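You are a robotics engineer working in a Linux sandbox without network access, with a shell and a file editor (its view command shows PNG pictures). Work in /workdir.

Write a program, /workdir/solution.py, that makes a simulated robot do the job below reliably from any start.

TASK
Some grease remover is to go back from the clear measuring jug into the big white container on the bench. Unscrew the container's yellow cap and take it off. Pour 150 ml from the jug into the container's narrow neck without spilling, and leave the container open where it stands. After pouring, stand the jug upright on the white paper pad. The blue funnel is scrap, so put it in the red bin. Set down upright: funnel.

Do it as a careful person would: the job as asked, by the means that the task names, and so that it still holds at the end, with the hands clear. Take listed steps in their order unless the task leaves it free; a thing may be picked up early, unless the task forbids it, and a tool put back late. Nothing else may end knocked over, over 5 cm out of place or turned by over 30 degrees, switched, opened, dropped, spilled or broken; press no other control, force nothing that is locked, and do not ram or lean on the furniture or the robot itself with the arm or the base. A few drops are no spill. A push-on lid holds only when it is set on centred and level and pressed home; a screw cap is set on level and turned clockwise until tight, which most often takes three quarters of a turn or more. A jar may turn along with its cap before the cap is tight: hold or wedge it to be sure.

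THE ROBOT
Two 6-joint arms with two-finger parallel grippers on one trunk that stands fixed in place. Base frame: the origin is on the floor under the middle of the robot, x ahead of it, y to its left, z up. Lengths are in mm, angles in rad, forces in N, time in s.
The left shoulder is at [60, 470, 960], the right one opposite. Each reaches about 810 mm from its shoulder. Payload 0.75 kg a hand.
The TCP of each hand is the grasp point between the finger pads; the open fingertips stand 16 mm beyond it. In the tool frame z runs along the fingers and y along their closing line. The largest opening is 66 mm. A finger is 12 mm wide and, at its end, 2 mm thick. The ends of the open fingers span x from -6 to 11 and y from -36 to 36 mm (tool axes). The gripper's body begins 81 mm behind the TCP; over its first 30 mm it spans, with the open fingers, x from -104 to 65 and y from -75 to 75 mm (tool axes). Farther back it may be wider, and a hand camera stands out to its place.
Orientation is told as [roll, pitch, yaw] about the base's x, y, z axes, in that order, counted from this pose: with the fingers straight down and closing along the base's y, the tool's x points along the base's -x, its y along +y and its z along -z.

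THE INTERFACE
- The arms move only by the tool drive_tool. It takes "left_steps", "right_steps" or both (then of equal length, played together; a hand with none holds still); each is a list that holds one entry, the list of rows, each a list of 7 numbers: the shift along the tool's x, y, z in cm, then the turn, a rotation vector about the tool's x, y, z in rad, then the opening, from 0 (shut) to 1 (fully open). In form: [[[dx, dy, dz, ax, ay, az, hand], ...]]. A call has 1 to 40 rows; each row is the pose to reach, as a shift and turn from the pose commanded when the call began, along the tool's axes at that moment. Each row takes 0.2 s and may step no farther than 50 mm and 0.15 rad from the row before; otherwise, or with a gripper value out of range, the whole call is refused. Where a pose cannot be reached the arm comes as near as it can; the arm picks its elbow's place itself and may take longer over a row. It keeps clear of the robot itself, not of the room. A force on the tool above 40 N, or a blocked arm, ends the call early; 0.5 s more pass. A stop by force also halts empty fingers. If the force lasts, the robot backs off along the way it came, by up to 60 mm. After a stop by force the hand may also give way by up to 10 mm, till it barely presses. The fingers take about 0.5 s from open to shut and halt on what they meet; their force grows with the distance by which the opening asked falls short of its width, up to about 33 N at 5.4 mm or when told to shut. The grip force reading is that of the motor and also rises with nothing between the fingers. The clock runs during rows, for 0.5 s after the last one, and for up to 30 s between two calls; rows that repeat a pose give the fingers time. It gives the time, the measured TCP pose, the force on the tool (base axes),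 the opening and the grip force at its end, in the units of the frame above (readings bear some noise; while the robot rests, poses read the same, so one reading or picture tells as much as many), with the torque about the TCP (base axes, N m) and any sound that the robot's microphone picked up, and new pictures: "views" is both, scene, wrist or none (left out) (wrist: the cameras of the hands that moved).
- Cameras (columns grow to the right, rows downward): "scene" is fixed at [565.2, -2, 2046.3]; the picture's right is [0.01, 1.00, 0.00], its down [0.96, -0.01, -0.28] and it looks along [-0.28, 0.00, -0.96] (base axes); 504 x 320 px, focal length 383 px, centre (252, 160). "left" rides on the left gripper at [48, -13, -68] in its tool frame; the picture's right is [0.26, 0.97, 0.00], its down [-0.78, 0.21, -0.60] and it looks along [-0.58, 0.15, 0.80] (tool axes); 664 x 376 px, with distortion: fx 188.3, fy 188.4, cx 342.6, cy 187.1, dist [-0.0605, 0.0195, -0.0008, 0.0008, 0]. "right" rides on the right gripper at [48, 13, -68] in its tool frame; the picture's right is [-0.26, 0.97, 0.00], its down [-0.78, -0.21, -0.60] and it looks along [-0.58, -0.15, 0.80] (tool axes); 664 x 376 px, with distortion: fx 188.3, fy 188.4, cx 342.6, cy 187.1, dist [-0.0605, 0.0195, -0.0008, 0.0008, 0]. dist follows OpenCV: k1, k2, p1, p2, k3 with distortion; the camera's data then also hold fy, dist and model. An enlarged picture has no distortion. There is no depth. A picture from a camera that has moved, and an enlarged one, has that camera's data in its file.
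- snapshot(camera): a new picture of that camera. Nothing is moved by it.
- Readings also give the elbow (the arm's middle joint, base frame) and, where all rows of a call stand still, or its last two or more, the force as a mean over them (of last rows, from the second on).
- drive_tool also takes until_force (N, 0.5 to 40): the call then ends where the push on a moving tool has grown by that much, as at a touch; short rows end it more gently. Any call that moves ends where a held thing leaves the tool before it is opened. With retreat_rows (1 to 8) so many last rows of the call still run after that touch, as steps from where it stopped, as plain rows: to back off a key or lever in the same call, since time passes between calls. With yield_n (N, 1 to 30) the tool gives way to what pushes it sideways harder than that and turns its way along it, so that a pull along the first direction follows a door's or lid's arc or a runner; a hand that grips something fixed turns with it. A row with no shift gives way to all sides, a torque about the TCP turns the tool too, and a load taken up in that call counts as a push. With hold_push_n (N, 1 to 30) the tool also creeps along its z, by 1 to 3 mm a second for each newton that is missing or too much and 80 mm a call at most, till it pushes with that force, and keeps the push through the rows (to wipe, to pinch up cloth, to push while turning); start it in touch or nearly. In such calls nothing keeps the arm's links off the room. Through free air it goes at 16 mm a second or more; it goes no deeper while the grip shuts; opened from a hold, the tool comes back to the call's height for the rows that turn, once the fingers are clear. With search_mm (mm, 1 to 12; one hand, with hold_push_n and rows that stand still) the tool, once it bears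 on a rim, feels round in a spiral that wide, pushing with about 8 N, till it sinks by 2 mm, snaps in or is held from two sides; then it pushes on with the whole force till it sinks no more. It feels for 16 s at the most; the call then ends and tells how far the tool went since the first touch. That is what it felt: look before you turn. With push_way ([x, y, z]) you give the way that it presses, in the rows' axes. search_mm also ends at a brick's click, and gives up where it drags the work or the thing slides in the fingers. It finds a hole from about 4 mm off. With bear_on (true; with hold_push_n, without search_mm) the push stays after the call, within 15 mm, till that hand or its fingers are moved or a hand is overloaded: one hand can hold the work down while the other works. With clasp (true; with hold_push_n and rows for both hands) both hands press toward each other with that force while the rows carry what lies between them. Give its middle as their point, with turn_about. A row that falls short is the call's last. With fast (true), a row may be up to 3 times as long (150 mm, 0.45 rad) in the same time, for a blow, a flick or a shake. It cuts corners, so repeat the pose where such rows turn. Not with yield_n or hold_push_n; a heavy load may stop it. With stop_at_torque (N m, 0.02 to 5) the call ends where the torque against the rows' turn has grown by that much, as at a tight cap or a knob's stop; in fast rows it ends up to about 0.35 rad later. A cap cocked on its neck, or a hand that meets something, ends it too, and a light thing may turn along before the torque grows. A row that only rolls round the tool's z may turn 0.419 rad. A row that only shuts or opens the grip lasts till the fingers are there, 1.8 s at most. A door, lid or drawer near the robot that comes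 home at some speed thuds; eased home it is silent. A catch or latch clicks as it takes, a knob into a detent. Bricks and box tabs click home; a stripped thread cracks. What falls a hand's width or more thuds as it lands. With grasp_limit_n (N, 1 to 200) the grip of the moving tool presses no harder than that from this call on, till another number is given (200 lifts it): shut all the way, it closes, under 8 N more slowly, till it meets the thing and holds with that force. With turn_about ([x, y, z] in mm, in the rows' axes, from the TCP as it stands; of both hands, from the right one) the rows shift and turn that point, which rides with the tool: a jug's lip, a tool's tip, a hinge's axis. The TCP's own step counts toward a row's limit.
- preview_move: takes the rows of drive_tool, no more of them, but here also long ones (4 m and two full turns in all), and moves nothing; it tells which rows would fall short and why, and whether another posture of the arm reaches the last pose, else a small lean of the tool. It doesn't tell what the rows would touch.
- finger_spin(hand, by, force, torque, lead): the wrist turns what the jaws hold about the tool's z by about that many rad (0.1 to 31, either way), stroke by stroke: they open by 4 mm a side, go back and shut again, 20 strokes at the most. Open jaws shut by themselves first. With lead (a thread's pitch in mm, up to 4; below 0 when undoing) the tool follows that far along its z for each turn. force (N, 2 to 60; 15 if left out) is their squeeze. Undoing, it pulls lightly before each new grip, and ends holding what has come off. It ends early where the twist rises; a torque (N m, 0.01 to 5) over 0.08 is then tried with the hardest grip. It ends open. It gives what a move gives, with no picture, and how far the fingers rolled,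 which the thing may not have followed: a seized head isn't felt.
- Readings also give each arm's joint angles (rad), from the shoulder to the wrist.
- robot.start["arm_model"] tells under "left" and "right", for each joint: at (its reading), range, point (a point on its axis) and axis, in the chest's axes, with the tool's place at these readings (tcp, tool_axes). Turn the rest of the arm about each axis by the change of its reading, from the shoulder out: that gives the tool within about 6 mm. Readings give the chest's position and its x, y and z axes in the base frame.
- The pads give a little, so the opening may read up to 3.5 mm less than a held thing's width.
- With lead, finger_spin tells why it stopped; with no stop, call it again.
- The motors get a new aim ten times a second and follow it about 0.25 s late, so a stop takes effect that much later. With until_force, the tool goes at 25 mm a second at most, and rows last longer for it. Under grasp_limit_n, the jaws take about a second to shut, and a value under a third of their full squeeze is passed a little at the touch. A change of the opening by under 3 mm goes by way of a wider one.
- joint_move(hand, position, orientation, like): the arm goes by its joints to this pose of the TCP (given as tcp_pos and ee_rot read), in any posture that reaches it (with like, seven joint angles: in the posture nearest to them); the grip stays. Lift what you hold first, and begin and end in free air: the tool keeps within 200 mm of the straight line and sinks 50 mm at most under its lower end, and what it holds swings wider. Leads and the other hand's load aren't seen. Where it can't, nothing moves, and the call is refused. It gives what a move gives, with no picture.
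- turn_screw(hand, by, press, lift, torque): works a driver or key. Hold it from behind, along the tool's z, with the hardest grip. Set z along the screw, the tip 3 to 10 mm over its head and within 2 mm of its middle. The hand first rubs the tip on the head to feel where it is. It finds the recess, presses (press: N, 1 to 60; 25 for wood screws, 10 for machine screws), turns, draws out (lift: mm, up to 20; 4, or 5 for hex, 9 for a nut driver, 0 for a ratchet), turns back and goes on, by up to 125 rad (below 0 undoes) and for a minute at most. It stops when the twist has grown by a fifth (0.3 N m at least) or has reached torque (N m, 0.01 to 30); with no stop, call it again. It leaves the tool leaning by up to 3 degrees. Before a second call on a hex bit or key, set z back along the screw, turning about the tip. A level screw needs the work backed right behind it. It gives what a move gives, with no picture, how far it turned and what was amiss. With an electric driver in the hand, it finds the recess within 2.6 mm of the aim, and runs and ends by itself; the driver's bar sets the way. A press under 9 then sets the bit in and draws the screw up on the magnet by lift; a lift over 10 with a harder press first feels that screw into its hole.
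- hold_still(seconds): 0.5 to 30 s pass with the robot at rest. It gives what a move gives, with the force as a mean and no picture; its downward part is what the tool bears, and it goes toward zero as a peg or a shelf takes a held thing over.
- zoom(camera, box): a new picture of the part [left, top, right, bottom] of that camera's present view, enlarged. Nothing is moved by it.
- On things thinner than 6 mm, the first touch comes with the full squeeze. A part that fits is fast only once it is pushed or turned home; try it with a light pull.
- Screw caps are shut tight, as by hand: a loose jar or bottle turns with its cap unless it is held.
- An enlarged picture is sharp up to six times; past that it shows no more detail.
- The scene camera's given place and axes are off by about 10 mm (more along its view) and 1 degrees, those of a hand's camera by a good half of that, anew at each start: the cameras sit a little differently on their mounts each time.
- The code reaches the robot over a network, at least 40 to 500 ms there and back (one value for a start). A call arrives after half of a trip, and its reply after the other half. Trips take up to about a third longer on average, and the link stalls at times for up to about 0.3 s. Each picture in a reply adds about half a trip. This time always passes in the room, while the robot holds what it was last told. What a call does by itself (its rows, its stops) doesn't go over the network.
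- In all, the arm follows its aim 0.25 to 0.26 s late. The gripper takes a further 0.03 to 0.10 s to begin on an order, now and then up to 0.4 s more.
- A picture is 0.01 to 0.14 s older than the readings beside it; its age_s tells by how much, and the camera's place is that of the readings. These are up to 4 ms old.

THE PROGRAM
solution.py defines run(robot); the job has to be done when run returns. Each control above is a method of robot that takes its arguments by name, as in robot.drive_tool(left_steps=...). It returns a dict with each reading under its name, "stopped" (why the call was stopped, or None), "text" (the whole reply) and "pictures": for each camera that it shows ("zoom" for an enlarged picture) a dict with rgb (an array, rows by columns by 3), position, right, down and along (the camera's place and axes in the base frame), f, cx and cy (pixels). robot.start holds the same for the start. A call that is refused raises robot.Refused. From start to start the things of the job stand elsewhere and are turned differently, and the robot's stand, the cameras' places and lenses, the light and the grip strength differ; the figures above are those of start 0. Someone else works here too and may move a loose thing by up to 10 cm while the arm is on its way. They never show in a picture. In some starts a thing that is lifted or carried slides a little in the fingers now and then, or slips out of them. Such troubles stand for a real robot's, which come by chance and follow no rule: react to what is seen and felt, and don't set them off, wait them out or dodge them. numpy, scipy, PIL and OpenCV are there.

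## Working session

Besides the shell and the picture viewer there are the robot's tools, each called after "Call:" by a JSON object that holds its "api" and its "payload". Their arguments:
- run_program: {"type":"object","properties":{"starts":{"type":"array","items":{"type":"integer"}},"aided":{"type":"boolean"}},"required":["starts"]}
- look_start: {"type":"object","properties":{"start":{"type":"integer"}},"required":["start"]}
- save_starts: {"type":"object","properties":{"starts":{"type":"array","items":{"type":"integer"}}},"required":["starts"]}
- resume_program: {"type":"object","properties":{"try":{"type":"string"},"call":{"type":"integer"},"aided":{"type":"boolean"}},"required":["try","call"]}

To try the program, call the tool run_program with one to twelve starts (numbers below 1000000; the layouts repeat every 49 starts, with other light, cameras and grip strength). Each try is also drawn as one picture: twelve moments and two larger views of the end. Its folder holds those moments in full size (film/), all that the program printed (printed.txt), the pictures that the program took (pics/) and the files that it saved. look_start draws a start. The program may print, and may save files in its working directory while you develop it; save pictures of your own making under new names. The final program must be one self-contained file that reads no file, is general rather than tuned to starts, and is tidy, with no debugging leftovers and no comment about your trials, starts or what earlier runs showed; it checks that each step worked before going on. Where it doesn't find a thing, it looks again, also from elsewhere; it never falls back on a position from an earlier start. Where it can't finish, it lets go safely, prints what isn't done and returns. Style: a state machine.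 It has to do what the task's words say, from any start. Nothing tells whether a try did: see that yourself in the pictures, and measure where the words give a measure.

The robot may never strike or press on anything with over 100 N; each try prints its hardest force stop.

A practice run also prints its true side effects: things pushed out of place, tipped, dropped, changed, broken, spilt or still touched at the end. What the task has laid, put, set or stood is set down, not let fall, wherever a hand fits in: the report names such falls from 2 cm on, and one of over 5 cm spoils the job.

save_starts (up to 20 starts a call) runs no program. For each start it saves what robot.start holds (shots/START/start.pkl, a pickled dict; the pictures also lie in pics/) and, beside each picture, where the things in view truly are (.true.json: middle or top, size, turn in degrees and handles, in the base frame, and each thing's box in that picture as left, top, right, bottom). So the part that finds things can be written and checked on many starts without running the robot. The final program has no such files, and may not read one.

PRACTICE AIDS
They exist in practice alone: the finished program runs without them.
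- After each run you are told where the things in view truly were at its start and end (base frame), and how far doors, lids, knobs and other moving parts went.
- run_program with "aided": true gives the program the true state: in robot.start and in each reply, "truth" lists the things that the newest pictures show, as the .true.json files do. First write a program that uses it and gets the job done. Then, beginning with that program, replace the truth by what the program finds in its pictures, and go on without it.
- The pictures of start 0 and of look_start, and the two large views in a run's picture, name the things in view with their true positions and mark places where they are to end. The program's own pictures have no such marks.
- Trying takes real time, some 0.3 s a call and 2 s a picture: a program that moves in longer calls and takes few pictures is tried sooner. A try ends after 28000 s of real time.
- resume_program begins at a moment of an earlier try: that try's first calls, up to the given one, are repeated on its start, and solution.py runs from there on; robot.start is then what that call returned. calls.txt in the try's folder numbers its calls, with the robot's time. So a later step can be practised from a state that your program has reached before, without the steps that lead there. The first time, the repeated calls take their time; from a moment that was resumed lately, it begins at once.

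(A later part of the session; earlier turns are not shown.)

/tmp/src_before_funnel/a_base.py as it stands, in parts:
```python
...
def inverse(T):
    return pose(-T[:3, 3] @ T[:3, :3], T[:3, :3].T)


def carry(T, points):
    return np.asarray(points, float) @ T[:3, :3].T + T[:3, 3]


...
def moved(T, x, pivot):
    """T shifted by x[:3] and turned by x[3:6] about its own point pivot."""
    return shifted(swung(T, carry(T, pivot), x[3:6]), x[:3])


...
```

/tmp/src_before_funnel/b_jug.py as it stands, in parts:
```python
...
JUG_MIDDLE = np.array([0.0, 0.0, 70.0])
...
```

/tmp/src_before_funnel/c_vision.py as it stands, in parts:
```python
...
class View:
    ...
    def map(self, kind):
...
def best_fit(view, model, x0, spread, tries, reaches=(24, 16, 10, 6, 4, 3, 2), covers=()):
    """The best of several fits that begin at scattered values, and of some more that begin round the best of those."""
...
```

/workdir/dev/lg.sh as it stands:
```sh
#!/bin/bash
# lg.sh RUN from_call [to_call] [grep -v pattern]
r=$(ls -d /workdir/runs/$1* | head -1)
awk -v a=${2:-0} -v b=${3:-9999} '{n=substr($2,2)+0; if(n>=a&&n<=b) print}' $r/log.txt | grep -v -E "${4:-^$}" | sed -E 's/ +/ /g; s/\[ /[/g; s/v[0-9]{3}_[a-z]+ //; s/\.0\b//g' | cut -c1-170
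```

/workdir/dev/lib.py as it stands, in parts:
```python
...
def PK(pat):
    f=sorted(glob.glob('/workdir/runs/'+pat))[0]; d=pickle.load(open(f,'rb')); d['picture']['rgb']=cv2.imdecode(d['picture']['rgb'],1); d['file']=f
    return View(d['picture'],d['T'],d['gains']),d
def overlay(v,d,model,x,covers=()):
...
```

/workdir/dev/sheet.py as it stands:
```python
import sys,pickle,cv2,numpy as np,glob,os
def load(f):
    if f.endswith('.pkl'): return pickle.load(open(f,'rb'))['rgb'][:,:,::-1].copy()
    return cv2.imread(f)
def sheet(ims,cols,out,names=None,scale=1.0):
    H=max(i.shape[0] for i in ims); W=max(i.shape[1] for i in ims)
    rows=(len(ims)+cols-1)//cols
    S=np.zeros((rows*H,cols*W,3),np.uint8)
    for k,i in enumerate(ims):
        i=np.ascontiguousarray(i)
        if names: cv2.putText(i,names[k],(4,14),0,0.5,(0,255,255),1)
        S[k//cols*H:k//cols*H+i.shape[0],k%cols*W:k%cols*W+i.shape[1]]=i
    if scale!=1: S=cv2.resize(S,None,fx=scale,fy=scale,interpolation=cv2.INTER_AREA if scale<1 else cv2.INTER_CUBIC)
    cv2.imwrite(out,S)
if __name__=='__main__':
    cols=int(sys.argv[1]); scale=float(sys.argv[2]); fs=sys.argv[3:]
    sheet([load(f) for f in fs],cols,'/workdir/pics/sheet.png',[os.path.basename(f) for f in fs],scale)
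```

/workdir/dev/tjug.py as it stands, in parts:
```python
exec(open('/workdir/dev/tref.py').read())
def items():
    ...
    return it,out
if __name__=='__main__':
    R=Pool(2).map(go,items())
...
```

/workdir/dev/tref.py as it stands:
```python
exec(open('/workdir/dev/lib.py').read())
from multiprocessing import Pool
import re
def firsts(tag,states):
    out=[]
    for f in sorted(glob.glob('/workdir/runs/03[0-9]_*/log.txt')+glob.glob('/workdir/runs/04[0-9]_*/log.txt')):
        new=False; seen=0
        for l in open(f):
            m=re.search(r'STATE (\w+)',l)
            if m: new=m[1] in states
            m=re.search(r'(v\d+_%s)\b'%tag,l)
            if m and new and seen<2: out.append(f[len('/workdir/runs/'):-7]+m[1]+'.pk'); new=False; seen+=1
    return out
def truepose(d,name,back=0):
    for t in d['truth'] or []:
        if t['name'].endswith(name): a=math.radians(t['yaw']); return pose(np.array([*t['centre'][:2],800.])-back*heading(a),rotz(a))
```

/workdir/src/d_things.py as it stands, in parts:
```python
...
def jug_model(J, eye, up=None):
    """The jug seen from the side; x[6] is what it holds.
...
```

Call:
{"api": "run_program", "payload": {"starts": [31,33,34,35,36,37,38,49,50,51,54,56], "aided": true}}

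```text
start 31: the program ran to its end; ended at 490 s after 287 calls; force stops 0; side effects: none; picture: runs/039_start31/film.png
truly, at the start (base frame, mm): grease remover container middle [306.0, 50.0, 941.0], turned 90.0 degrees; measuring jug middle [317.0, -225.0, 872.0], turned -170.0 degrees; inspection pad middle [450.0, -401.0, 804.0], turned -103.0 degrees; funnel middle [373.0, 352.0, 862.0], turned -142.0 degrees; reject bin top [461.0, 10.0, 804.0], turned 0.0 degrees; steel ring middle [607.0, 490.0, 893.0], turned -20.0 degrees; air valve middle [592.0, -450.0, 860.0], turned to 0.0 degrees (shut 0.0, open 90.0); lid middle [306.0, 50.0, 1075.0], turned 90.0 degrees
truly, at the end (base frame, mm): grease remover container middle [312.0, 49.0, 941.0], turned 93.0 degrees; measuring jug middle [451.0, -416.0, 881.0], turned -79.0 degrees; inspection pad middle [450.0, -401.0, 804.0], turned -103.0 degrees; funnel middle [468.0, 51.0, 866.0], turned 44.0 degrees; reject bin top [461.0, 10.0, 804.0], turned 0.0 degrees; lid middle [319.0, -369.0, 811.0], turned 67.0 degrees
truly, parts that move: air valve turns from 0 (shut) to 90 (open) degrees: 0 at the start, 0 to 0 on the way, 0 at the end; height gauge lever turns from 0 (shut) to 60 (open) degrees: -0 at the start, -0 to -0 on the way, -0 at the end; gauge platen slides from 0 (shut) to 55 (open) mm: -0 at the start, -0 to -0 on the way, -0 at the end; tool drawer slides from 0 (shut) to 360 (open) mm: 0 at the start, 0 to 0 on the way, 0 at the end; height gauge zero button slides from 0 (shut) to 4 (open) mm: -0 at the start, -0 to -0 on the way, -0 at the end; emergency stop button slides from 0 (shut) to 8 (open) mm: 0 at the start, 0 to 0 on the way, 0 at the end; belt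 speed dial turns from 0 (shut) to 120 (open) degrees: 60 at the start, 60 to 60 on the way, 60 at the end; reset button slides from 0 (shut) to 4 (open) mm: -0 at the start, -0 to -0 on the way, -0 at the end
#224 bin_funnel: Setback: no free way for the left arm
#232 bin_funnel: Setback: no free way for the left arm
Poured 145 ml
ml 308.04814506598865 162.8906037233696 real 2065

start 33: the program ran to its end; ended at 821 s after 422 calls; force stops 0; side effects: jug tipped; spilled 144 ml or g; jug was dropped, not set down; something was spilt; picture: runs/039_start33/film.png
truly, at the start (base frame, mm): grease remover container middle [292.0, 50.0, 941.0], turned 90.0 degrees; measuring jug middle [273.0, -168.0, 872.0], turned 88.0 degrees; inspection pad middle [475.0, -217.0, 804.0], turned -22.0 degrees; funnel middle [407.0, 297.0, 862.0], turned 93.0 degrees; reject bin top [447.0, 10.0, 804.0], turned 0.0 degrees; steel ring middle [607.0, 490.0, 893.0], turned -20.0 degrees; air valve middle [592.0, -450.0, 860.0], turned to 0.0 degrees (shut 0.0, open 90.0); lid middle [292.0, 50.0, 1075.0], turned 90.0 degrees
truly, at the end (base frame, mm): grease remover container middle [300.0, 50.0, 941.0], turned 93.0 degrees; measuring jug middle [56.0, -825.0, 48.0], turned -45.0 degrees; inspection pad middle [475.0, -217.0, 804.0], turned -22.0 degrees; funnel middle [452.0, 37.0, 866.0], turned 51.0 degrees
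truly, parts that move: air valve turns from 0 (shut) to 90 (open) degrees: 0 at the start, 0 to 0 on the way, 0 at the end; height gauge lever turns from 0 (shut) to 60 (open) degrees: -0 at the start, -0 to -0 on the way, -0 at the end; gauge platen slides from 0 (shut) to 55 (open) mm: -0 at the start, -0 to -0 on the way, -0 at the end; height gauge zero button slides from 0 (shut) to 4 (open) mm: -0 at the start, -0 to -0 on the way, -0 at the end; tool drawer slides from 0 (shut) to 360 (open) mm: 0 at the start, 0 to 0 on the way, 0 at the end; belt speed dial turns from 0 (shut) to 120 (open) degrees: 60 at the start, 60 to 60 on the way, 60 at the end; reset button slides from 0 (shut) to 4 (open) mm: -0 at the start, -0 to -0 on the way, -0 at the end; emergency stop button slides from 0 (shut) to 8 (open) mm: 0 at the start, 0 to 0 on the way, 0 at the end
#127 pour: Setback: the right arm can't reach that far
#221 stand_jug: Setback: the right hand does not have the jug
#253 take_jug: Setback: the jug was not found
#279 take_jug: Setback: the jug was not found
#305 take_jug: Setback: the jug was not found
#332 take_jug: Setback: the jug was not found
Not done: the jug is not on the pad
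Poured 152 ml
ml 306.49213748961824 154.4938761823328 real 4356

start 34: the program ran to its end; ended at 438 s after 246 calls; force stops 0; side effects: none; picture: runs/039_start34/film.png
truly, at the start (base frame, mm): grease remover container middle [421.0, 50.0, 941.0], turned 90.0 degrees; measuring jug middle [403.0, -217.0, 872.0], turned 13.0 degrees; inspection pad middle [570.0, -388.0, 804.0], turned -13.0 degrees; funnel middle [516.0, 277.0, 862.0], turned -109.0 degrees; reject bin top [576.0, 10.0, 804.0], turned 0.0 degrees; lid middle [421.0, 50.0, 1075.0], turned 90.0 degrees
truly, at the end (base frame, mm): grease remover container middle [426.0, 48.0, 941.0], turned 92.0 degrees; measuring jug middle [566.0, -406.0, 881.0], turned -106.0 degrees; inspection pad middle [570.0, -388.0, 804.0], turned -13.0 degrees; funnel middle [571.0, 38.0, 866.0], turned -122.0 degrees; reject bin top [576.0, 13.0, 804.0], turned 1.0 degrees
truly, parts that move: height gauge lever turns from 0 (shut) to 60 (open) degrees: -0 at the start, -0 to -0 on the way, -0 at the end; gauge platen slides from 0 (shut) to 55 (open) mm: -0 at the start, -0 to -0 on the way, -0 at the end; height gauge zero button slides from 0 (shut) to 4 (open) mm: -0 at the start, -0 to -0 on the way, -0 at the end; tool drawer slides from 0 (shut) to 360 (open) mm: 0 at the start, 0 to 0 on the way, 0 at the end; air valve turns from 0 (shut) to 90 (open) degrees: 0 at the start, 0 to 0 on the way, 0 at the end; emergency stop button slides from 0 (shut) to 8 (open) mm: 0 at the start, 0 to 0 on the way, 0 at the end; belt speed dial turns from 0 (shut) to 120 (open) degrees: 60 at the start, 60 to 60 on the way, 60 at the end; reset button slides from 0 (shut) to 4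 (open) mm: -0 at the start, -0 to -0 on the way, -0 at the end
Poured 153 ml
ml 309.5886852327066 156.81987794213265 real 1971

start 35: the program ran to its end; ended at 524 s after 258 calls; force stops 0; side effects: none; picture: runs/039_start35/film.png
truly, at the start (base frame, mm): grease remover container middle [345.0, 0.0, 941.0], turned 90.0 degrees; measuring jug middle [342.0, -300.0, 872.0], turned 103.0 degrees; inspection pad middle [526.0, -280.0, 804.0], turned -78.0 degrees; funnel middle [364.0, 195.0, 862.0], turned -81.0 degrees; reject bin top [500.0, -40.0, 804.0], turned 0.0 degrees; steel ring middle [657.0, 440.0, 893.0], turned -20.0 degrees
truly, at the end (base frame, mm): grease remover container middle [346.0, -3.0, 941.0], turned 90.0 degrees; measuring jug middle [535.0, -295.0, 881.0], turned -72.0 degrees; inspection pad middle [526.0, -280.0, 804.0], turned -78.0 degrees; funnel middle [507.0, -14.0, 866.0], turned -51.0 degrees; reject bin top [500.0, -40.0, 804.0], turned 0.0 degrees
truly, parts that move: height gauge lever turns from 0 (shut) to 60 (open) degrees: -0 at the start, -0 to -0 on the way, -0 at the end; gauge platen slides from 0 (shut) to 55 (open) mm: -0 at the start, -0 to -0 on the way, -0 at the end; height gauge zero button slides from 0 (shut) to 4 (open) mm: -0 at the start, -0 to -0 on the way, -0 at the end; tool drawer slides from 0 (shut) to 360 (open) mm: 0 at the start, 0 to 0 on the way, 0 at the end; air valve turns from 0 (shut) to 90 (open) degrees: 0 at the start, 0 to 0 on the way, 0 at the end; emergency stop button slides from 0 (shut) to 8 (open) mm: 0 at the start, 0 to 0 on the way, 0 at the end; belt speed dial turns from 0 (shut) to 120 (open) degrees: 60 at the start, 60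 to 60 on the way, 60 at the end; reset button slides from 0 (shut) to 4 (open) mm: -0 at the start, -0 to -0 on the way, -0 at the end
Poured 151 ml
ml 303.3227050844652 151.83120586339615 real 2092

start 36: the program ran to its end; ended at 475 s after 262 calls; force stops 0; side effects: none; picture: runs/039_start36/film.png
truly, at the start (base frame, mm): grease remover container middle [304.0, 50.0, 941.0], turned 90.0 degrees; measuring jug middle [300.0, -287.0, 872.0], turned -82.0 degrees; inspection pad middle [481.0, -335.0, 804.0], turned -67.0 degrees; funnel middle [545.0, 261.0, 862.0], turned 97.0 degrees; reject bin top [459.0, 10.0, 804.0], turned 0.0 degrees; steel ring middle [607.0, 490.0, 893.0], turned -20.0 degrees; air valve middle [592.0, -450.0, 860.0], turned to 0.0 degrees (shut 0.0, open 90.0); lid middle [304.0, 50.0, 1075.0], turned 90.0 degrees
truly, at the end (base frame, mm): grease remover container middle [309.0, 49.0, 941.0], turned 92.0 degrees; measuring jug middle [483.0, -348.0, 881.0], turned -79.0 degrees; inspection pad middle [481.0, -335.0, 804.0], turned -67.0 degrees; funnel middle [464.0, 39.0, 866.0], turned 43.0 degrees
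truly, parts that move: air valve turns from 0 (shut) to 90 (open) degrees: 0 at the start, 0 to 0 on the way, 0 at the end; height gauge lever turns from 0 (shut) to 60 (open) degrees: -0 at the start, -0 to -0 on the way, -0 at the end; gauge platen slides from 0 (shut) to 55 (open) mm: -0 at the start, -0 to -0 on the way, -0 at the end; height gauge zero button slides from 0 (shut) to 4 (open) mm: -0 at the start, -0 to -0 on the way, -0 at the end; tool drawer slides from 0 (shut) to 360 (open) mm: 0 at the start, 0 to 0 on the way, 0 at the end; mastering button slides from 0 (shut) to 4 (open) mm: -0 at the start, -0 to -0 on the way, -0 at the end; reset button slides from 0 (shut) to 4 (open) mm: -0 at the start, -0 to -0 on the way, -0 at the end; belt speed dial turns from 0 (shut) to 120 (open) degrees: 60 at the start, 60 to 60 on the way, 60 at the end
Poured 152 ml
ml 307.912176201698 155.57815858170756 real 1978

start 37: the program ran to its end; ended at 554 s after 365 calls; force stops 0; side effects: none; picture: runs/039_start37/film.png
truly, at the start (base frame, mm): grease remover container middle [400.0, 32.0, 941.0], turned 90.0 degrees; measuring jug middle [376.0, -297.0, 872.0], turned 157.0 degrees; inspection pad middle [606.0, -252.0, 804.0], turned -79.0 degrees; funnel middle [554.0, 261.0, 862.0], turned 7.0 degrees; reject bin top [555.0, -8.0, 804.0], turned 0.0 degrees; steel ring middle [657.0, 440.0, 893.0], turned -20.0 degrees
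truly, at the end (base frame, mm): grease remover container middle [402.0, 28.0, 941.0], turned 89.0 degrees; measuring jug middle [602.0, -265.0, 881.0], turned -102.0 degrees; inspection pad middle [606.0, -252.0, 804.0], turned -79.0 degrees; funnel middle [558.0, 18.0, 866.0], turned -81.0 degrees; reject bin top [555.0, -8.0, 804.0], turned 0.0 degrees
truly, parts that move: height gauge lever turns from 0 (shut) to 60 (open) degrees: -0 at the start, -0 to -0 on the way, -0 at the end; gauge platen slides from 0 (shut) to 55 (open) mm: -0 at the start, -0 to -0 on the way, -0 at the end; tool drawer slides from 0 (shut) to 360 (open) mm: 0 at the start, 0 to 0 on the way, 0 at the end; air valve turns from 0 (shut) to 90 (open) degrees: 0 at the start, 0 to 0 on the way, 0 at the end; emergency stop button slides from 0 (shut) to 8 (open) mm: 0 at the start, 0 to 0 on the way, 0 at the end; belt speed dial turns from 0 (shut) to 120 (open) degrees: 60 at the start, 60 to 60 on the way, 60 at the end; reset button slides from 0 (shut) to 4 (open) mm: -0 at the start, -0 to -0 on the way, -0 at the end; mastering button slides from 0 (shut) to 4 (open) mm: -0 at the start, -0 to -0 on the way, -0 at the end
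#263 stand_jug: Setback: the pad is not where it was
Poured 154 ml
ml 308.6954979079361 154.60688676200186 real 2311

start 38: the program ran to its end; ended at 378 s after 247 calls; force stops 0; side effects: none; picture: runs/039_start38/film.png
truly, at the start (base frame, mm): grease remover container middle [355.0, 0.0, 941.0], turned 90.0 degrees; measuring jug middle [387.0, -315.0, 872.0], turned -9.0 degrees; inspection pad middle [518.0, -489.0, 804.0], turned 113.0 degrees; funnel middle [327.0, 195.0, 862.0], turned 90.0 degrees; reject bin top [510.0, -40.0, 804.0], turned 0.0 degrees; steel ring middle [657.0, 440.0, 893.0], turned -20.0 degrees
truly, at the end (base frame, mm): grease remover container middle [357.0, -2.0, 941.0], turned 89.0 degrees; measuring jug middle [523.0, -502.0, 881.0], turned -95.0 degrees; inspection pad middle [518.0, -489.0, 804.0], turned 113.0 degrees; funnel middle [501.0, -1.0, 866.0], turned 134.0 degrees; reject bin top [510.0, -40.0, 804.0], turned 0.0 degrees
truly, parts that move: height gauge lever turns from 0 (shut) to 60 (open) degrees: -0 at the start, -0 to -0 on the way, -0 at the end; gauge platen slides from 0 (shut) to 55 (open) mm: -0 at the start, -0 to -0 on the way, -0 at the end; height gauge zero button slides from 0 (shut) to 4 (open) mm: -0 at the start, -0 to -0 on the way, -0 at the end; tool drawer slides from 0 (shut) to 360 (open) mm: 0 at the start, 0 to 0 on the way, 0 at the end; air valve turns from 0 (shut) to 90 (open) degrees: 0 at the start, 0 to 0 on the way, 0 at the end; emergency stop button slides from 0 (shut) to 8 (open) mm: 0 at the start, 0 to 0 on the way, 0 at the end; belt speed dial turns from 0 (shut) to 120 (open) degrees: 60 at the start, 60 to 60 on the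 way, 60 at the end; reset button slides from 0 (shut) to 4 (open) mm: -0 at the start, -0 to -0 on the way, -0 at the end
Poured 153 ml
ml 308.1912971678552 155.0876000610615 real 1874

start 49: the program ran to its end; ended at 484 s after 236 calls; force stops 0; side effects: none; picture: runs/039_start49/film.png
truly, at the start (base frame, mm): grease remover container middle [353.0, 58.0, 941.0], turned -164.0 degrees; measuring jug middle [339.0, -191.0, 872.0], turned -72.0 degrees; inspection pad middle [527.0, -143.0, 804.0], turned -30.0 degrees; funnel middle [514.0, 403.0, 862.0], turned 168.0 degrees; reject bin top [555.0, 90.0, 804.0], turned 0.0 degrees; lid middle [353.0, 58.0, 1075.0], turned -165.0 degrees
truly, at the end (base frame, mm): grease remover container middle [355.0, 59.0, 941.0], turned -165.0 degrees; measuring jug middle [536.0, -158.0, 881.0], turned -70.0 degrees; inspection pad middle [527.0, -143.0, 804.0], turned -30.0 degrees; funnel middle [547.0, 117.0, 866.0], turned 125.0 degrees
truly, parts that move: tool drawer slides from 0 (shut) to 360 (open) mm: 0 at the start, 0 to 0 on the way, 0 at the end; height gauge lever turns from 0 (shut) to 60 (open) degrees: -0 at the start, -0 to -0 on the way, -0 at the end; gauge platen slides from 0 (shut) to 55 (open) mm: -0 at the start, -0 to -0 on the way, -0 at the end; air valve turns from 0 (shut) to 90 (open) degrees: 0 at the start, 0 to 0 on the way, 0 at the end; height gauge zero button slides from 0 (shut) to 4 (open) mm: -0 at the start, -0 to -0 on the way, -0 at the end; gauge start button slides from 0 (shut) to 4 (open) mm: -0 at the start, -0 to -0 on the way, -0 at the end; belt speed dial turns from 0 (shut) to 120 (open) degrees: 60 at the start, 60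 to 60 on the way, 60 at the end; emergency stop button slides from 0 (shut) to 8 (open) mm: 0 at the start, 0 to 0 on the way, 0 at the end
Poured 149 ml
ml 305.87621198750065 157.0384700956321 real 2054

start 50: the program ran to its end; ended at 454 s after 284 calls; force stops 0; side effects: none; picture: runs/039_start50/film.png
truly, at the start (base frame, mm): grease remover container middle [292.0, 50.0, 941.0], turned 90.0 degrees; measuring jug middle [306.0, -253.0, 872.0], turned 91.0 degrees; inspection pad middle [447.0, -253.0, 804.0], turned -98.0 degrees; funnel middle [291.0, 258.0, 862.0], turned -177.0 degrees; reject bin top [447.0, 10.0, 804.0], turned 0.0 degrees; steel ring middle [607.0, 490.0, 893.0], turned -20.0 degrees; air valve middle [592.0, -450.0, 860.0], turned to 0.0 degrees (shut 0.0, open 90.0); lid middle [292.0, 50.0, 1075.0], turned 90.0 degrees
truly, at the end (base frame, mm): grease remover container middle [298.0, 49.0, 941.0], turned 90.0 degrees; measuring jug middle [457.0, -256.0, 881.0], turned -49.0 degrees; inspection pad middle [447.0, -253.0, 804.0], turned -98.0 degrees; funnel middle [444.0, 19.0, 866.0], turned -130.0 degrees; lid middle [374.0, -393.0, 811.0], turned 48.0 degrees
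truly, parts that move: air valve turns from 0 (shut) to 90 (open) degrees: 0 at the start, 0 to 0 on the way, 0 at the end; height gauge lever turns from 0 (shut) to 60 (open) degrees: -0 at the start, -0 to -0 on the way, -0 at the end; gauge platen slides from 0 (shut) to 55 (open) mm: -0 at the start, -0 to -0 on the way, -0 at the end; tool drawer slides from 0 (shut) to 360 (open) mm: 0 at the start, 0 to 0 on the way, 0 at the end; emergency stop button slides from 0 (shut) to 8 (open) mm: 0 at the start, 0 to 0 on the way, 0 at the end; belt speed dial turns from 0 (shut) to 120 (open) degrees: 60 at the start, 60 to 60 on the way, 60 at the end; return chain switch turns from 0 (shut) to 60 (open) degrees: 0 at the start, 0 to 0 on the way, 0 at the end; main switch turns from 0 (shut) to 90 (open) degrees: 90 at the start, 90 to 90 on the way, 90 at the end
#228 take_funnel: Setback: the funnel is not where it was
Poured 152 ml
ml 303.3977363110565 151.38306614640908 real 1994

start 51: the program ran to its end; ended at 417 s after 249 calls; force stops 0; side effects: none; picture: runs/039_start51/film.png
truly, at the start (base frame, mm): grease remover container middle [309.0, 50.0, 941.0], turned 90.0 degrees; measuring jug middle [309.0, -240.0, 872.0], turned -90.0 degrees; inspection pad middle [522.0, -287.0, 804.0], turned -95.0 degrees; funnel middle [337.0, 340.0, 862.0], turned 154.0 degrees; reject bin top [464.0, 10.0, 804.0], turned 0.0 degrees; steel ring middle [607.0, 490.0, 893.0], turned -20.0 degrees; air valve middle [592.0, -450.0, 860.0], turned to 0.0 degrees (shut 0.0, open 90.0); lid middle [309.0, 50.0, 1075.0], turned 90.0 degrees
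truly, at the end (base frame, mm): grease remover container middle [311.0, 48.0, 941.0], turned 89.0 degrees; measuring jug middle [521.0, -302.0, 881.0], turned -117.0 degrees; inspection pad middle [522.0, -287.0, 804.0], turned -95.0 degrees; funnel middle [475.0, 52.0, 866.0], turned 47.0 degrees; reject bin top [464.0, 10.0, 804.0], turned 0.0 degrees; lid middle [373.0, -401.0, 811.0], turned 47.0 degrees
truly, parts that move: air valve turns from 0 (shut) to 90 (open) degrees: 0 at the start, 0 to 0 on the way, 0 at the end; height gauge lever turns from 0 (shut) to 60 (open) degrees: -0 at the start, -0 to -0 on the way, -0 at the end; gauge platen slides from 0 (shut) to 55 (open) mm: -0 at the start, -0 to -0 on the way, -0 at the end; height gauge zero button slides from 0 (shut) to 4 (open) mm: -0 at the start, -0 to -0 on the way, -0 at the end; tool drawer slides from 0 (shut) to 360 (open) mm: 0 at the start, 0 to 0 on the way, 0 at the end; emergency stop button slides from 0 (shut) to 8 (open) mm: 0 at the start, 0 to 0 on the way, 0 at the end; belt speed dial turns from 0 (shut) to 120 (open) degrees: 60 at the start, 60 to 60 on the way, 60 at the end; reset button slides from 0 (shut) to 4 (open) mm: -0 at the start, -0 to -0 on the way, -0 at the end
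Poured 150 ml
ml 304.8467275078835 154.9462365021627 real 2089

start 54: the program ran to its end; ended at 465 s after 330 calls; force stops 0; side effects: none; picture: runs/039_start54/film.png
truly, at the start (base frame, mm): grease remover container middle [398.0, 50.0, 941.0], turned 90.0 degrees; measuring jug middle [391.0, -175.0, 872.0], turned -84.0 degrees; inspection pad middle [481.0, -392.0, 804.0], turned 17.0 degrees; funnel middle [531.0, 273.0, 862.0], turned -30.0 degrees; reject bin top [553.0, 10.0, 804.0], turned 0.0 degrees; lid middle [398.0, 50.0, 1075.0], turned 90.0 degrees
truly, at the end (base frame, mm): grease remover container middle [399.0, 46.0, 941.0], turned 90.0 degrees; measuring jug middle [481.0, -400.0, 881.0], turned -40.0 degrees; inspection pad middle [481.0, -391.0, 804.0], turned 17.0 degrees; funnel middle [556.0, 35.0, 866.0], turned -64.0 degrees; reject bin top [553.0, 10.0, 804.0], turned 0.0 degrees
truly, parts that move: height gauge lever turns from 0 (shut) to 60 (open) degrees: -0 at the start, -0 to -0 on the way, -0 at the end; gauge platen slides from 0 (shut) to 55 (open) mm: -0 at the start, -0 to -0 on the way, -0 at the end; height gauge zero button slides from 0 (shut) to 4 (open) mm: -0 at the start, -0 to -0 on the way, -0 at the end; tool drawer slides from 0 (shut) to 360 (open) mm: 0 at the start, 0 to 0 on the way, 0 at the end; air valve turns from 0 (shut) to 90 (open) degrees: 0 at the start, 0 to 0 on the way, 0 at the end; reset button slides from 0 (shut) to 4 (open) mm: -0 at the start, -0 to -0 on the way, -0 at the end; gauge start button slides from 0 (shut) to 4 (open) mm: -0 at the start, -0 to -0 on the way, -0 at the end; mastering button slides from 0 (shut) to 4 (open) mm: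 -0 at the start, -0 to -0 on the way, -0 at the end
#248 stand_jug: Setback: the jug does not come down on the middle of the pad
Poured 154 ml
ml 306.06476417370584 152.4621458133959 real 2075

start 56: the program ran to its end; ended at 564 s after 254 calls; force stops 0; side effects: none; picture: runs/039_start56/film.png
truly, at the start (base frame, mm): grease remover container middle [308.0, 50.0, 941.0], turned 90.0 degrees; measuring jug middle [304.0, -236.0, 872.0], turned -108.0 degrees; inspection pad middle [411.0, -447.0, 804.0], turned 45.0 degrees; funnel middle [476.0, 255.0, 862.0], turned 125.0 degrees; reject bin top [463.0, 10.0, 804.0], turned 0.0 degrees; steel ring middle [607.0, 490.0, 893.0], turned -20.0 degrees; air valve middle [592.0, -450.0, 860.0], turned to 0.0 degrees (shut 0.0, open 90.0); lid middle [308.0, 50.0, 1075.0], turned 90.0 degrees
truly, at the end (base frame, mm): grease remover container middle [310.0, 49.0, 941.0], turned 89.0 degrees; measuring jug middle [403.0, -451.0, 881.0], turned -138.0 degrees; inspection pad middle [411.0, -447.0, 804.0], turned 45.0 degrees; funnel middle [470.0, 52.0, 866.0], turned 42.0 degrees; reject bin top [463.0, 10.0, 804.0], turned 0.0 degrees
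truly, parts that move: air valve turns from 0 (shut) to 90 (open) degrees: 0 at the start, 0 to 0 on the way, 0 at the end; height gauge lever turns from 0 (shut) to 60 (open) degrees: -0 at the start, -0 to -0 on the way, -0 at the end; gauge platen slides from 0 (shut) to 55 (open) mm: -0 at the start, -0 to -0 on the way, -0 at the end; height gauge zero button slides from 0 (shut) to 4 (open) mm: -0 at the start, -0 to -0 on the way, -0 at the end; tool drawer slides from 0 (shut) to 360 (open) mm: 0 at the start, 0 to 0 on the way, 0 at the end; belt speed dial turns from 0 (shut) to 120 (open) degrees: 60 at the start, 60 to 60 on the way, 60 at the end; reset button slides from 0 (shut) to 4 (open) mm: -0 at the start, -0 to -0 on the way, -0 at the end; emergency stop button slides from 0 (shut) to 8 (open) mm: 0 at the start, 0 to 0 on the way, 0 at the end
#197 take_funnel: Setback: the funnel is not where it was
Poured 162 ml
ml 307.8162605198 145.88071281016892 real 2206
```

```bash
cd /workdir; grep -n STATE runs/039_start33/log.txt | cut -c1-50 | sed -n 7,22p | tr '\n' ';'; echo; dev/lg.sh 039_start33 96 140 "examine" | sed -E 's/jug=\[[^]]*\]//' | cut -c1-135; echo ...; dev/lg.sh 039_start33 196 226 "examine" | cut -c1-150
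```

```text
84: 168.5 #80 STATE survey cpu 20 real 357;94: 176.5 #90 STATE choose cpu 28 real 394;95: 176.5 #90 STATE take_jug cpu 28 real 394;96: 176.5 #90 STATE swivel_jug cpu 28 real 394;107: 207.5 #99 STATE survey cpu 31 real 445;118: 215.8 #110 STATE choose cpu 39 real 490;119: 215.8 #110 STATE take_jug cpu 39 real 490;130: 252.8 #121 STATE choose cpu 46 real 541;131: 252.8 #121 STATE pour cpu 46 real 541;140: 272.9 #127 STATE survey cpu 59 real 602;150: 291.1 #136 STATE choose cpu 65 real 660;151: 291.1 #136 STATE pour cpu 65 real 660;233: 420.2 #218 STATE choose cpu 96 real 2006;234: 420.2 #218 STATE stand_jug cpu 96 real 2006;240: 431.2 #222 STATE survey cpu 96 real 2035;268: 494.4 #253 STATE choose cpu 133 real 2695;
 199 #96 mv right [276. -110. 978.] err [-0.6 1.5 0.6] 0.4deg w 53 F [-7.9, -11.8, -2.9] bend 1.74
 200.5 #97 mv right [276. -91. 939.] err [-0.8 0.3 0.1] 0.4deg w 53 F [2.6, 2.2, 7.6] bend 1.75
 202 #98 grip right [276. -91. 939.] err [-0.9 0.6 -0. ] 0.3deg w 21.8 F [-3.9, -6.1, 1.2] bend 1.75
 207.5 #99 mv right [349. -186. 934.] err [0.4 -1.8 -4.8] 1.8deg w 21.8 F [10, 12.1, -1.9] bend 1.82
 207.5 #99 STATE survey cpu 31 real 445
 209 #100 grip right [348. -185. 935.] err [-0.7 -1.3 -4.5] 0.9deg w 45.8 F [8.3, 10.7, -2.1] bend 1.82
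 210.7 #101 mv right [331. -187. 1010.] err [-0.6 0.3 -0.9] 0.7deg w 45.8 F [1.7, -1.2, -10.3] bend 1.70
 215.8 #102 mv right [246. -626. 1158.] err [-2. 2. 3.3] 1.2deg w 45.8 F [1.6, 0.7, -10.8] bend 1.51
 215.8 #110 STATE choose cpu 39 real 490
 215.8 #110 STATE take_jug cpu 39 real 490
 236.1 #112 mv right [351. -288. 1014.] err [3. -1. -0.7] 0.6deg w 32.8 F [2.9, 0.3, 5.2] bend 1.81
 236.1 #113 gauge 0.54 ml 327 d [15.43 30.74 14.75] (277 -138 815 y3 t4.8)  y3 t0
 242 #114 mv right [380. -214. 930.] err [0.3 -0.7 0.3] 0.2deg w 32.8 F [0.7, 0.4, 4] bend 1.93
 242 #115 gauge 0.30 ml 321.3 d [7.38 4.68 -11.53] (283 -133 804 y2 t5.5)  y3 t0
 244.4 #116 mv right [388. -210. 916.] err [0.2 -0.3 0.8] 0.4deg w 32.8 F [-11.6, -4.6, 4.5] bend 1.91
 244.4 #117 gauge 0.22 ml 343.4 d [-2.01 -0.21 0.02] (281 -135 803 y3 t3.8)  y3 t0
 247.9 #118 mv right [385. -174. 897.] err [1. -0.2 -1.2] 0.4deg w 32.8 F [-12, -3.4, 6.8] bend 1.90
 249.2 #119 mv right [383. -130. 893.] err [1.4 -0.6 -0.5] 0.9deg w 32.8 F [-11.3, -7, 6.6] bend 1.85
 250.7 #120 grip right [382. -129. 892.] err [0.5 0.8 -1.7] 1.0deg w 3 F [-10.3, -5.6, 7.6] bend 1.85
 252.8 #121 mv right [378. -129. 942.] err [-2.9 0.3 -11. ] 1.2deg w 3.1 F [9.5, 2.2, -14.8] bend 1.86
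 252.8 #121 STATE choose cpu 46 real 541
 252.8 #121 STATE pour cpu 46 real 541
 252.8 #121 plan pour right 3.2
 258.6 #122 mv left [474. 198. 1132.] err [2.9 -1.6 -13.7] 1.6deg w 45.2 F [-18.9, 4.4, -5.7] bend 1.09
 258.6 #123 top 0.64 [-1.61 4.05 1.72] [0.17 -0.4 ] v123_top
 258.6 #124 neck 0.97 [-3.54 4.09 1.15] [0.45 -0.56] container=[300, 50, 941] y93 t0
 272.9 #125 mv right [448. -123. 1165.] err [-1.8 -0.7 -5.6] 1.6deg w 3.1 F [-11.1, -12.5, -5.1] bend 1.68
 272.9 #126 neck 0.94 [-1.96 3.08 1.42] [0.45 -0.56] container=[300, 50, 941] y93 t0
 272.9 #127 JUG 0.74 ml 307.5 (327) tilt 22.63 head -621 roll -0.2 lip [-21.2 13.1 91.5]  y-50 t22
 272.9 #127 SETBACK the right arm can't reach that far
 272.9 #127 STATE survey cpu 59 real 602
 284.9 #128 mv left [245. 627. 1154.] err [-3.3 -1.4 -0.5] 0.7deg w 45.2 F [9.2, 7.3, 9.2] bend 1.51
 284.9 #128 plan hold the load aside right 1.3
 291.1 #129 mv right [477. -566. 1116.] err [-3. -1.5 -4.4] 1.4deg w 2.6 F [18, 1.1, -3.9] bend 1.92
 291.1 #136 STATE choose cpu 65 real 660
 291.1 #136 STATE pour cpu 65 real 660
 291.1 #136 plan pour right 4.9
 304.7 #137 mv left [424. 226. 1144.] err [1.2 -1.8 -1.5] 0.2deg w 45.2 F [-18, 2.5, -5.5] bend 1.27
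 304.7 #138 top 0.60 [-0.68 5.18 1.68] [0.25 -0.34] v138_top
 304.7 #139 neck 0.89 [-2.41 4.27 0.71] [0.39 -0.53] container=[300, 50, 941] y93 t0
...
 385.8 #196 mv right [425. -19. 1230.] err [0. 0.2 2.1] 0.4deg w 1.8 F [-6.9, -9.3, -7.5] bend 1.30
 385.8 #197 JUG 0.73 ml 180 (194) tilt 66.61 head 61 roll 2.5 lip [-1.9 -1.6 33.7] jug=[381, -12, 1153] y-38 t66
 387.5 #198 mv right [423. -17. 1230.] err [-0.7 0.6 0.1] 0.5deg w 1.8 F [-2.6, -2.8, -1.6] bend 1.30
 387.5 #199 JUG 0.75 ml 167.5 (180) tilt 67.87 head 66 roll 1.9 lip [-2.6 -0.1 31.2] jug=[381, -12, 1152] y-38 t67
 389.1 #200 mv right [424. -18. 1230.] err [1.4 -1.2 -1. ] 0.5deg w 1.8 F [-6, -7.8, -6.3] bend 1.30
 389.1 #201 JUG 0.73 ml 166.3 (167.5) tilt 67.99 head 56 roll 2.3 lip [-4.1 -0.8 30.6] jug=[382, -13, 1152] y-37 t68
 390.6 #202 mv right [423. -16. 1230.] err [-0.1 0.7 -0.9] 0.2deg w 1.8 F [-4.3, -5.4, -3.8] bend 1.30
 390.6 #203 JUG 0.74 ml 160.1 (166.3) tilt 68.81 head 66 roll 1.9 lip [-3.8 0.3 29.6] jug=[382, -12, 1153] y-38 t68
 392.2 #204 mv right [423. -15. 1231.] err [-0. 0.1 0.3] 0.1deg w 1.8 F [-4, -3.8, -4.4] bend 1.30
 392.2 #205 JUG 0.76 ml 157.1 (160.1) tilt 68.28 head 52 roll 1.9 lip [-2.2 0.3 30.7] jug=[381, -11, 1153] y-38 t68
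 393.6 #206 mv right [423. -15. 1232.] err [0.2 -0.1 -0. ] 0.1deg w 1.8 F [-3.5, -2.3, -2] bend 1.30
 393.6 #207 JUG 0.74 ml 147.2 (157.1) tilt 68.35 head 50 roll 2.8 lip [-3. -1.3 31.6] jug=[381, -11, 1153] y-38 t68
 395.9 #208 mv right [430. -23. 1220.] err [0.5 -0.3 -0.2] 0.2deg w 1.8 F [-0.1, -2.4, -3.2] bend 1.30
 397.2 #209 grip right [430. -23. 1219.] err [0.5 -0.4 -0.6] 0.2deg w 1.8 F [0.4, -2.9, -2.7] bend 1.30
 403.1 #210 mv right [505. -92. 1131.] err [2.2 -5. 1. ] 1.0deg w 1.4 F [1.4, 3.2, 4.3] bend 1.51
 404.2 #211 mv right [501. -86. 1128.] err [-1.5 0.9 -2.2] 0.5deg w 1.4 F [-3.8, -3, 0.3] bend 1.51
 404.2 #213 JUG 0.74 ml 154.5 (147.8) tilt 24.17 head -779 roll -4.3 lip [-43.3 6.7 34.7] jug=[411, -52, 1072] y-35 t24
 412 #214 mv right [513. -92. 1156.] err [1.7 -1.4 -2.9] 0.7deg w 1.4 F [-13.1, -7.7, -5.4] bend 1.46
 412 #215 JUG 0.75 ml 159.3 (147.8) tilt 24.39 head -776 roll -0.4 lip [-56.1 1.2 58.6] jug=[426, -55, 1098] y-37 t24
 413.6 #216 mv right [511. -88. 1159.] err [-0. 3.2 -0.6] 0.1deg w 1.4 F [-1.7, -3.6, -5.1] bend 1.45
 413.6 #217 JUG 0.62 ml 151.4 (147.8) tilt 24.08 head -781 roll 0.2 lip [-52.1 -2.4 61.8] jug=[424, -50, 1101] y-38 t24
 420.2 #218 mv left [243. 627. 1156.] err [-5. -1.6 1.8] 0.5deg w 45.2 F [9.4, 6.6, 8.3] bend 1.51
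 420.2 #218 STATE choose cpu 96 real 2006
 420.2 #218 STATE stand_jug cpu 96 real 2006
 420.2 #218 plan stand the jug on the pad right 2.6
 428.6 #220 mv right [432. -306. 974.] err [-0.5 0.3 2.7] 1.1deg w 1 F [4, 2.7, 3] bend 2.06
 429.7 #221 mv right [432. -306. 950.] err [-0.5 0.3 -0.8] 0.4deg w 1 F [0.1, -0.4, 3.2] bend 2.07
 429.7 #221 SETBACK the right hand does not have the jug
 431.2 #222 grip right [432. -306. 951.] err [-0.6 0.2 -0.4] 1.1deg w 33 F [-2, -1, 2.9] bend 2.07
 431.2 #222 STATE survey cpu 96 real 2035
 432.7 #223 mv right [401. -292. 990.] err [0.9 -1.1 -5.9] 1.8deg w 33.1 F [8.2, 9.1, -12.3] bend 2.08
 439.6 #224 mv right [246. -626. 1161.] err [-2.4 2.4 6.7] 2.2deg w 33 F [-5.4, 5.7, -12.5] bend 1.50
```

View /workdir/runs/039_start33/film.png

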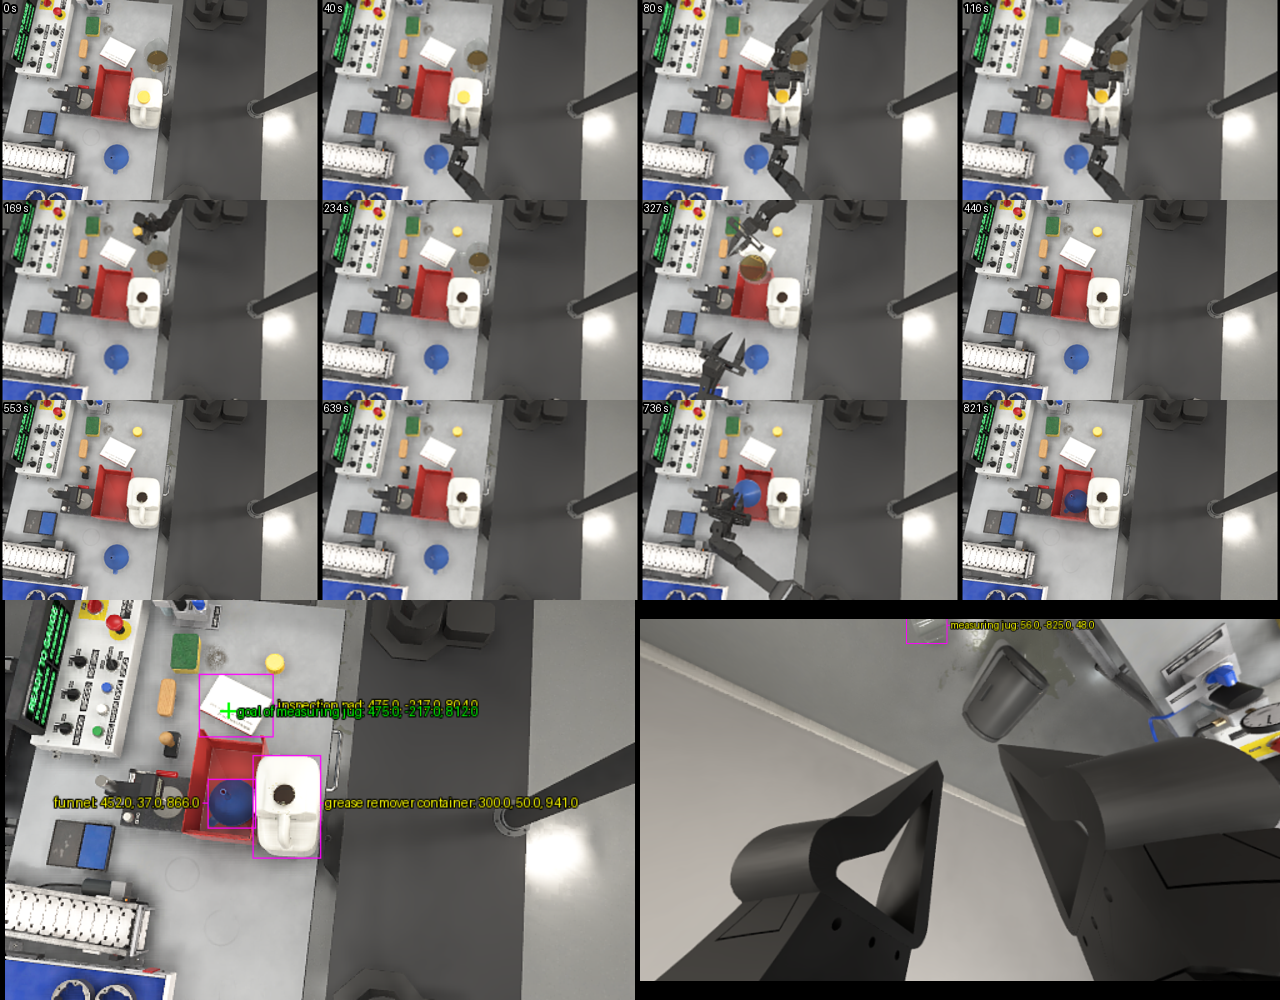

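```bash
cd /workdir; python3 dev/sheet.py 3 0.7 runs/039_start33/v11[357]_gauge.jpg; cat > dev/gripstat.py <<'E'
import glob,re,sys
for f in sorted(sum((glob.glob(f'/workdir/runs/{p}*/log.txt') for p in sys.argv[1:]),[])):
    st='';out=[];ws=[]
    for l in open(f):
        m=re.search(r'STATE (\w+)',l)
        if m: st=m[1]
        m=re.search(r'gauge (\S+) ml (\S+)',l)
        if m: out.append(m[1])
        m=re.search(r'(grip|mv) right.* w (\S+)',l)
        if m and st=='take_jug' and m[1]=='grip': out.append('W'+m[2])
        if m and st in('pour','stand_jug') and float(m[2])<20: ws.append(float(m[2]))
    if out: print(f.split('/')[3],' '.join(out),'| later',(min(ws),max(ws)) if ws else '')
E
python3 dev/gripstat.py 035 036 039; grep -h -B1 "does not have the jug" runs/03[01]*/log.txt | grep grip | sed -E 's/.* w /w /' | cut -c1-8 | tr '\n' ' '
```

```text
035_start12 0.75 0.56 0.63 W6.2 | later (5.6, 5.6)
035_start13 0.77 0.45 W5.7 0.73 0.37 W6.5 | later (4.6, 6.2)
035_start14 0.67 0.38 W7.0 | later (6.0, 6.2)
035_start15 0.74 0.34 0.39 W9.6 | later (8.4, 9.3)
035_start16 0.64 0.52 W8.1 | later (6.2, 6.2)
035_start17 0.68 0.32 W8.2 | later (7.6, 8.2)
035_start18 0.64 0.53 0.53 W4.2 | later 
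035_start20 0.72 0.50 W8.3 | later (9.4, 10.4)
035_start6 0.67 0.38 W6.6 | later (5.8, 6.1)
036_start17 0.75 0.38 W7.6 | later (5.9, 6.3)
036_start18 0.66 0.54 0.57 W4.8 | later (4.6, 4.8)
036_start19 0.79 0.63 0.52 W9.6 | later (9.4, 9.6)
036_start21 0.76 0.47 W5.6 | later (5.2, 5.6)
036_start22 0.73 0.60 W8.1 | later (5.1, 8.4)
036_start23 0.75 0.48 W9.6 | later (9.3, 9.6)
036_start24 0.70 0.36 W8.8 | later (8.2, 8.5)
036_start25 0.70 0.41 W6.5 | later (3.1, 5.9)
036_start27 0.74 0.50 W5.8 | later (5.8, 6.1)
036_start28 0.74 0.60 W6.0 | later (4.3, 5.3)
036_start29 0.73 0.43 0.62 W7.0 | later (3.5, 5.5)
036_start32 0.68 0.62 0.62 W8.2 | later (8.0, 8.5)
039_start31 0.73 0.56 W6.5 | later (6.1, 6.3)
039_start33 0.54 0.30 0.22 W3.0 | later (1.0, 3.1)
039_start34 0.64 0.47 W8.4 | later (8.0, 8.4)
039_start35 0.75 0.46 0.64 W10.1 | later (9.3, 9.6)
039_start36 0.64 0.70 W6.6 | later (5.9, 6.3)
039_start37 0.76 0.41 0.66 W6.4 | later (6.2, 6.2)
039_start38 0.77 0.58 W6.5 | later (6.1, 6.1)
039_start49 0.75 0.39 0.70 W6.5 | later (6.0, 6.2)
039_start50 0.67 0.62 0.66 W6.5 | later (6.1, 6.5)
039_start51 0.71 0.32 W8.1 | later (3.2, 4.6)
039_start54 0.71 0.28 0.48 0.50 W8.8 | later (8.4, 9.1)
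039_start56 0.77 0.53 W9.0 | later (8.2, 8.6)
w 4.2 F  w 4.8 F  w 4.0 F  w 4.3 F  w 0.0 F  w 0.0 F  
```

View /workdir/pics/sheet.png

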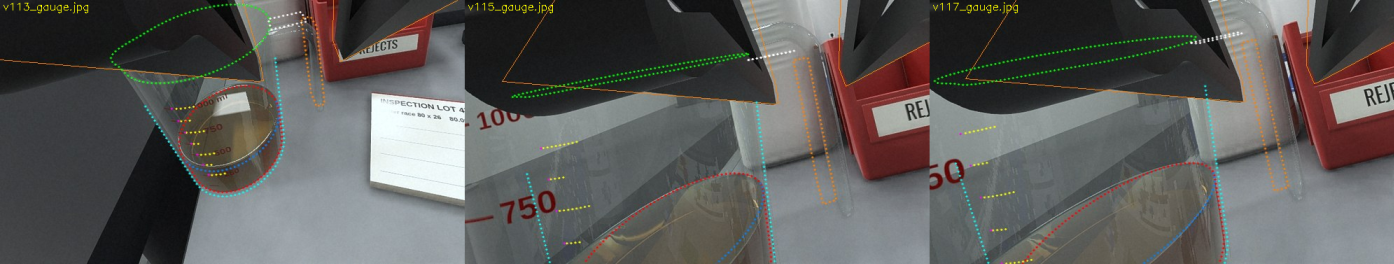

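```bash
cd /workdir; cat > dev/tgauge.py <<'E'
exec(open('/workdir/dev/tref.py').read())
def items():
    out=[]
    for f in sorted(sum((glob.glob(f'/workdir/runs/{p}*/log.txt') for p in sys.argv[1].split(',')),[])):
        k=0
        for l in open(f):
            if 'STATE' in l: k=0
            m=re.search(r'gauge (\S+) ml (\S+) d \[(.*?)\].*(v\d+_gauge)',l)
            if m: out.append((f[len('/workdir/runs/'):-7]+m[4]+'.pk',k,float(m[1]),np.array(m[3].split(),float))); k+=1
    return out
def go(it):
    v,d=PK(it[0]); G=d['guess']; reach=(18,10,10,10)[it[1]]; model=jug_model(G,v.p)
    sc,x=max((best_fit(v,model,[0]*6+[307],[reach]*3+[.015+reach/500]*2+[.05,15],n,R,d['covers']) for n,R in ((50,(40,24,16,10,10,6,6,4,3,2)),(60,(16,10,6,6,4,3,2)))),key=lambda a:a[0])
    cv2.imwrite('/tmp/g_%s.png'%it[0][:-9].replace('/','_'),overlay(v,d,model,x,d['covers']))
    return '%s k%d %.2f -> %.2f ml %.0f diff %s eye %s'%(it[0][:-9],it[1],it[2],sc,x[6],(x[:3]-it[3]).round().astype(int),carry(inverse(moved(G,x,JUG_MIDDLE)),v.p).round().astype(int))
if __name__=='__main__':
    for r in Pool(2).map(go,items(),1): print(r)
E
time python3 dev/tgauge.py 039
```

```text
039_start31/v112 k0 0.73 -> 0.73 ml 299 diff [0 0 0] eye [  80 -189  242]
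039_start31/v114 k1 0.56 -> 0.56 ml 308 diff [0 0 0] eye [  89 -154  118]
039_start33/v113 k0 0.54 -> 0.59 ml 316 diff [-1 -3  3] eye [  80 -206  245]
039_start33/v115 k1 0.30 -> 0.31 ml 308 diff [  1 -12   7] eye [  87 -146  124]
039_start33/v117 k2 0.22 -> 0.27 ml 323 diff [  4 -10   3] eye [  89 -143  123]
039_start34/v091 k0 0.64 -> 0.64 ml 306 diff [0 0 0] eye [  74 -184  241]
039_start34/v093 k1 0.47 -> 0.56 ml 306 diff [ 0  0 -2] eye [  90 -150  124]
039_start35/v103 k0 0.75 -> 0.76 ml 305 diff [0 0 0] eye [  56 -193  244]
039_start35/v105 k1 0.46 -> 0.45 ml 299 diff [0 0 0] eye [  95 -147  127]
039_start35/v107 k2 0.64 -> 0.64 ml 305 diff [0 0 0] eye [  77 -146  116]
039_start36/v109 k0 0.64 -> 0.72 ml 305 diff [0 0 0] eye [  69 -198  247]
039_start36/v111 k1 0.70 -> 0.70 ml 307 diff [0 0 0] eye [  95 -156  120]
039_start37/v141 k0 0.76 -> 0.76 ml 301 diff [0 0 0] eye [  88 -200  241]
039_start37/v143 k1 0.41 -> 0.52 ml 282 diff [-2  0  0] eye [  90 -143  119]
039_start37/v145 k2 0.66 -> 0.66 ml 282 diff [0 0 0] eye [  89 -155  115]
039_start38/v082 k0 0.77 -> 0.77 ml 300 diff [0 0 0] eye [  67 -190  233]
039_start38/v084 k1 0.58 -> 0.59 ml 282 diff [0 0 0] eye [  93 -143  124]
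039_start49/v086 k0 0.75 -> 0.75 ml 306 diff [0 0 0] eye [  78 -194  233]
039_start49/v088 k1 0.39 -> 0.39 ml 294 diff [0 0 0] eye [  95 -144  117]
039_start49/v090 k2 0.70 -> 0.70 ml 304 diff [0 0 0] eye [  90 -146  116]
039_start50/v113 k0 0.67 -> 0.77 ml 304 diff [-1 -4  4] eye [  67 -204  246]
039_start50/v115 k1 0.62 -> 0.59 ml 307 diff [0 0 0] eye [  85 -147  120]
039_start50/v117 k2 0.66 -> 0.67 ml 306 diff [0 0 0] eye [  92 -155  121]
039_start51/v090 k0 0.71 -> 0.72 ml 308 diff [0 0 0] eye [  76 -199  236]
039_start51/v092 k1 0.32 -> 0.34 ml 283 diff [ 2  0 -1] eye [  90 -147  114]
039_start54/v097 k0 0.71 -> 0.71 ml 306 diff [0 0 0] eye [  70 -202  238]
039_start54/v099 k1 0.28 -> 0.53 ml 308 diff [18  2  2] eye [  66 -162  118]
039_start54/v101 k2 0.48 -> 0.50 ml 307 diff [0 0 0] eye [  77 -176  112]
039_start54/v103 k3 0.50 -> 0.57 ml 311 diff [0 0 0] eye [ 101 -144  116]
039_start56/v087 k0 0.77 -> 0.77 ml 297 diff [0 0 0] eye [  86 -203  247]
039_start56/v089 k1 0.53 -> 0.54 ml 309 diff [-3  1  1] eye [  93 -151  122]
real	1m43.737s
user	3m22.405s
sys	0m0.266s
```

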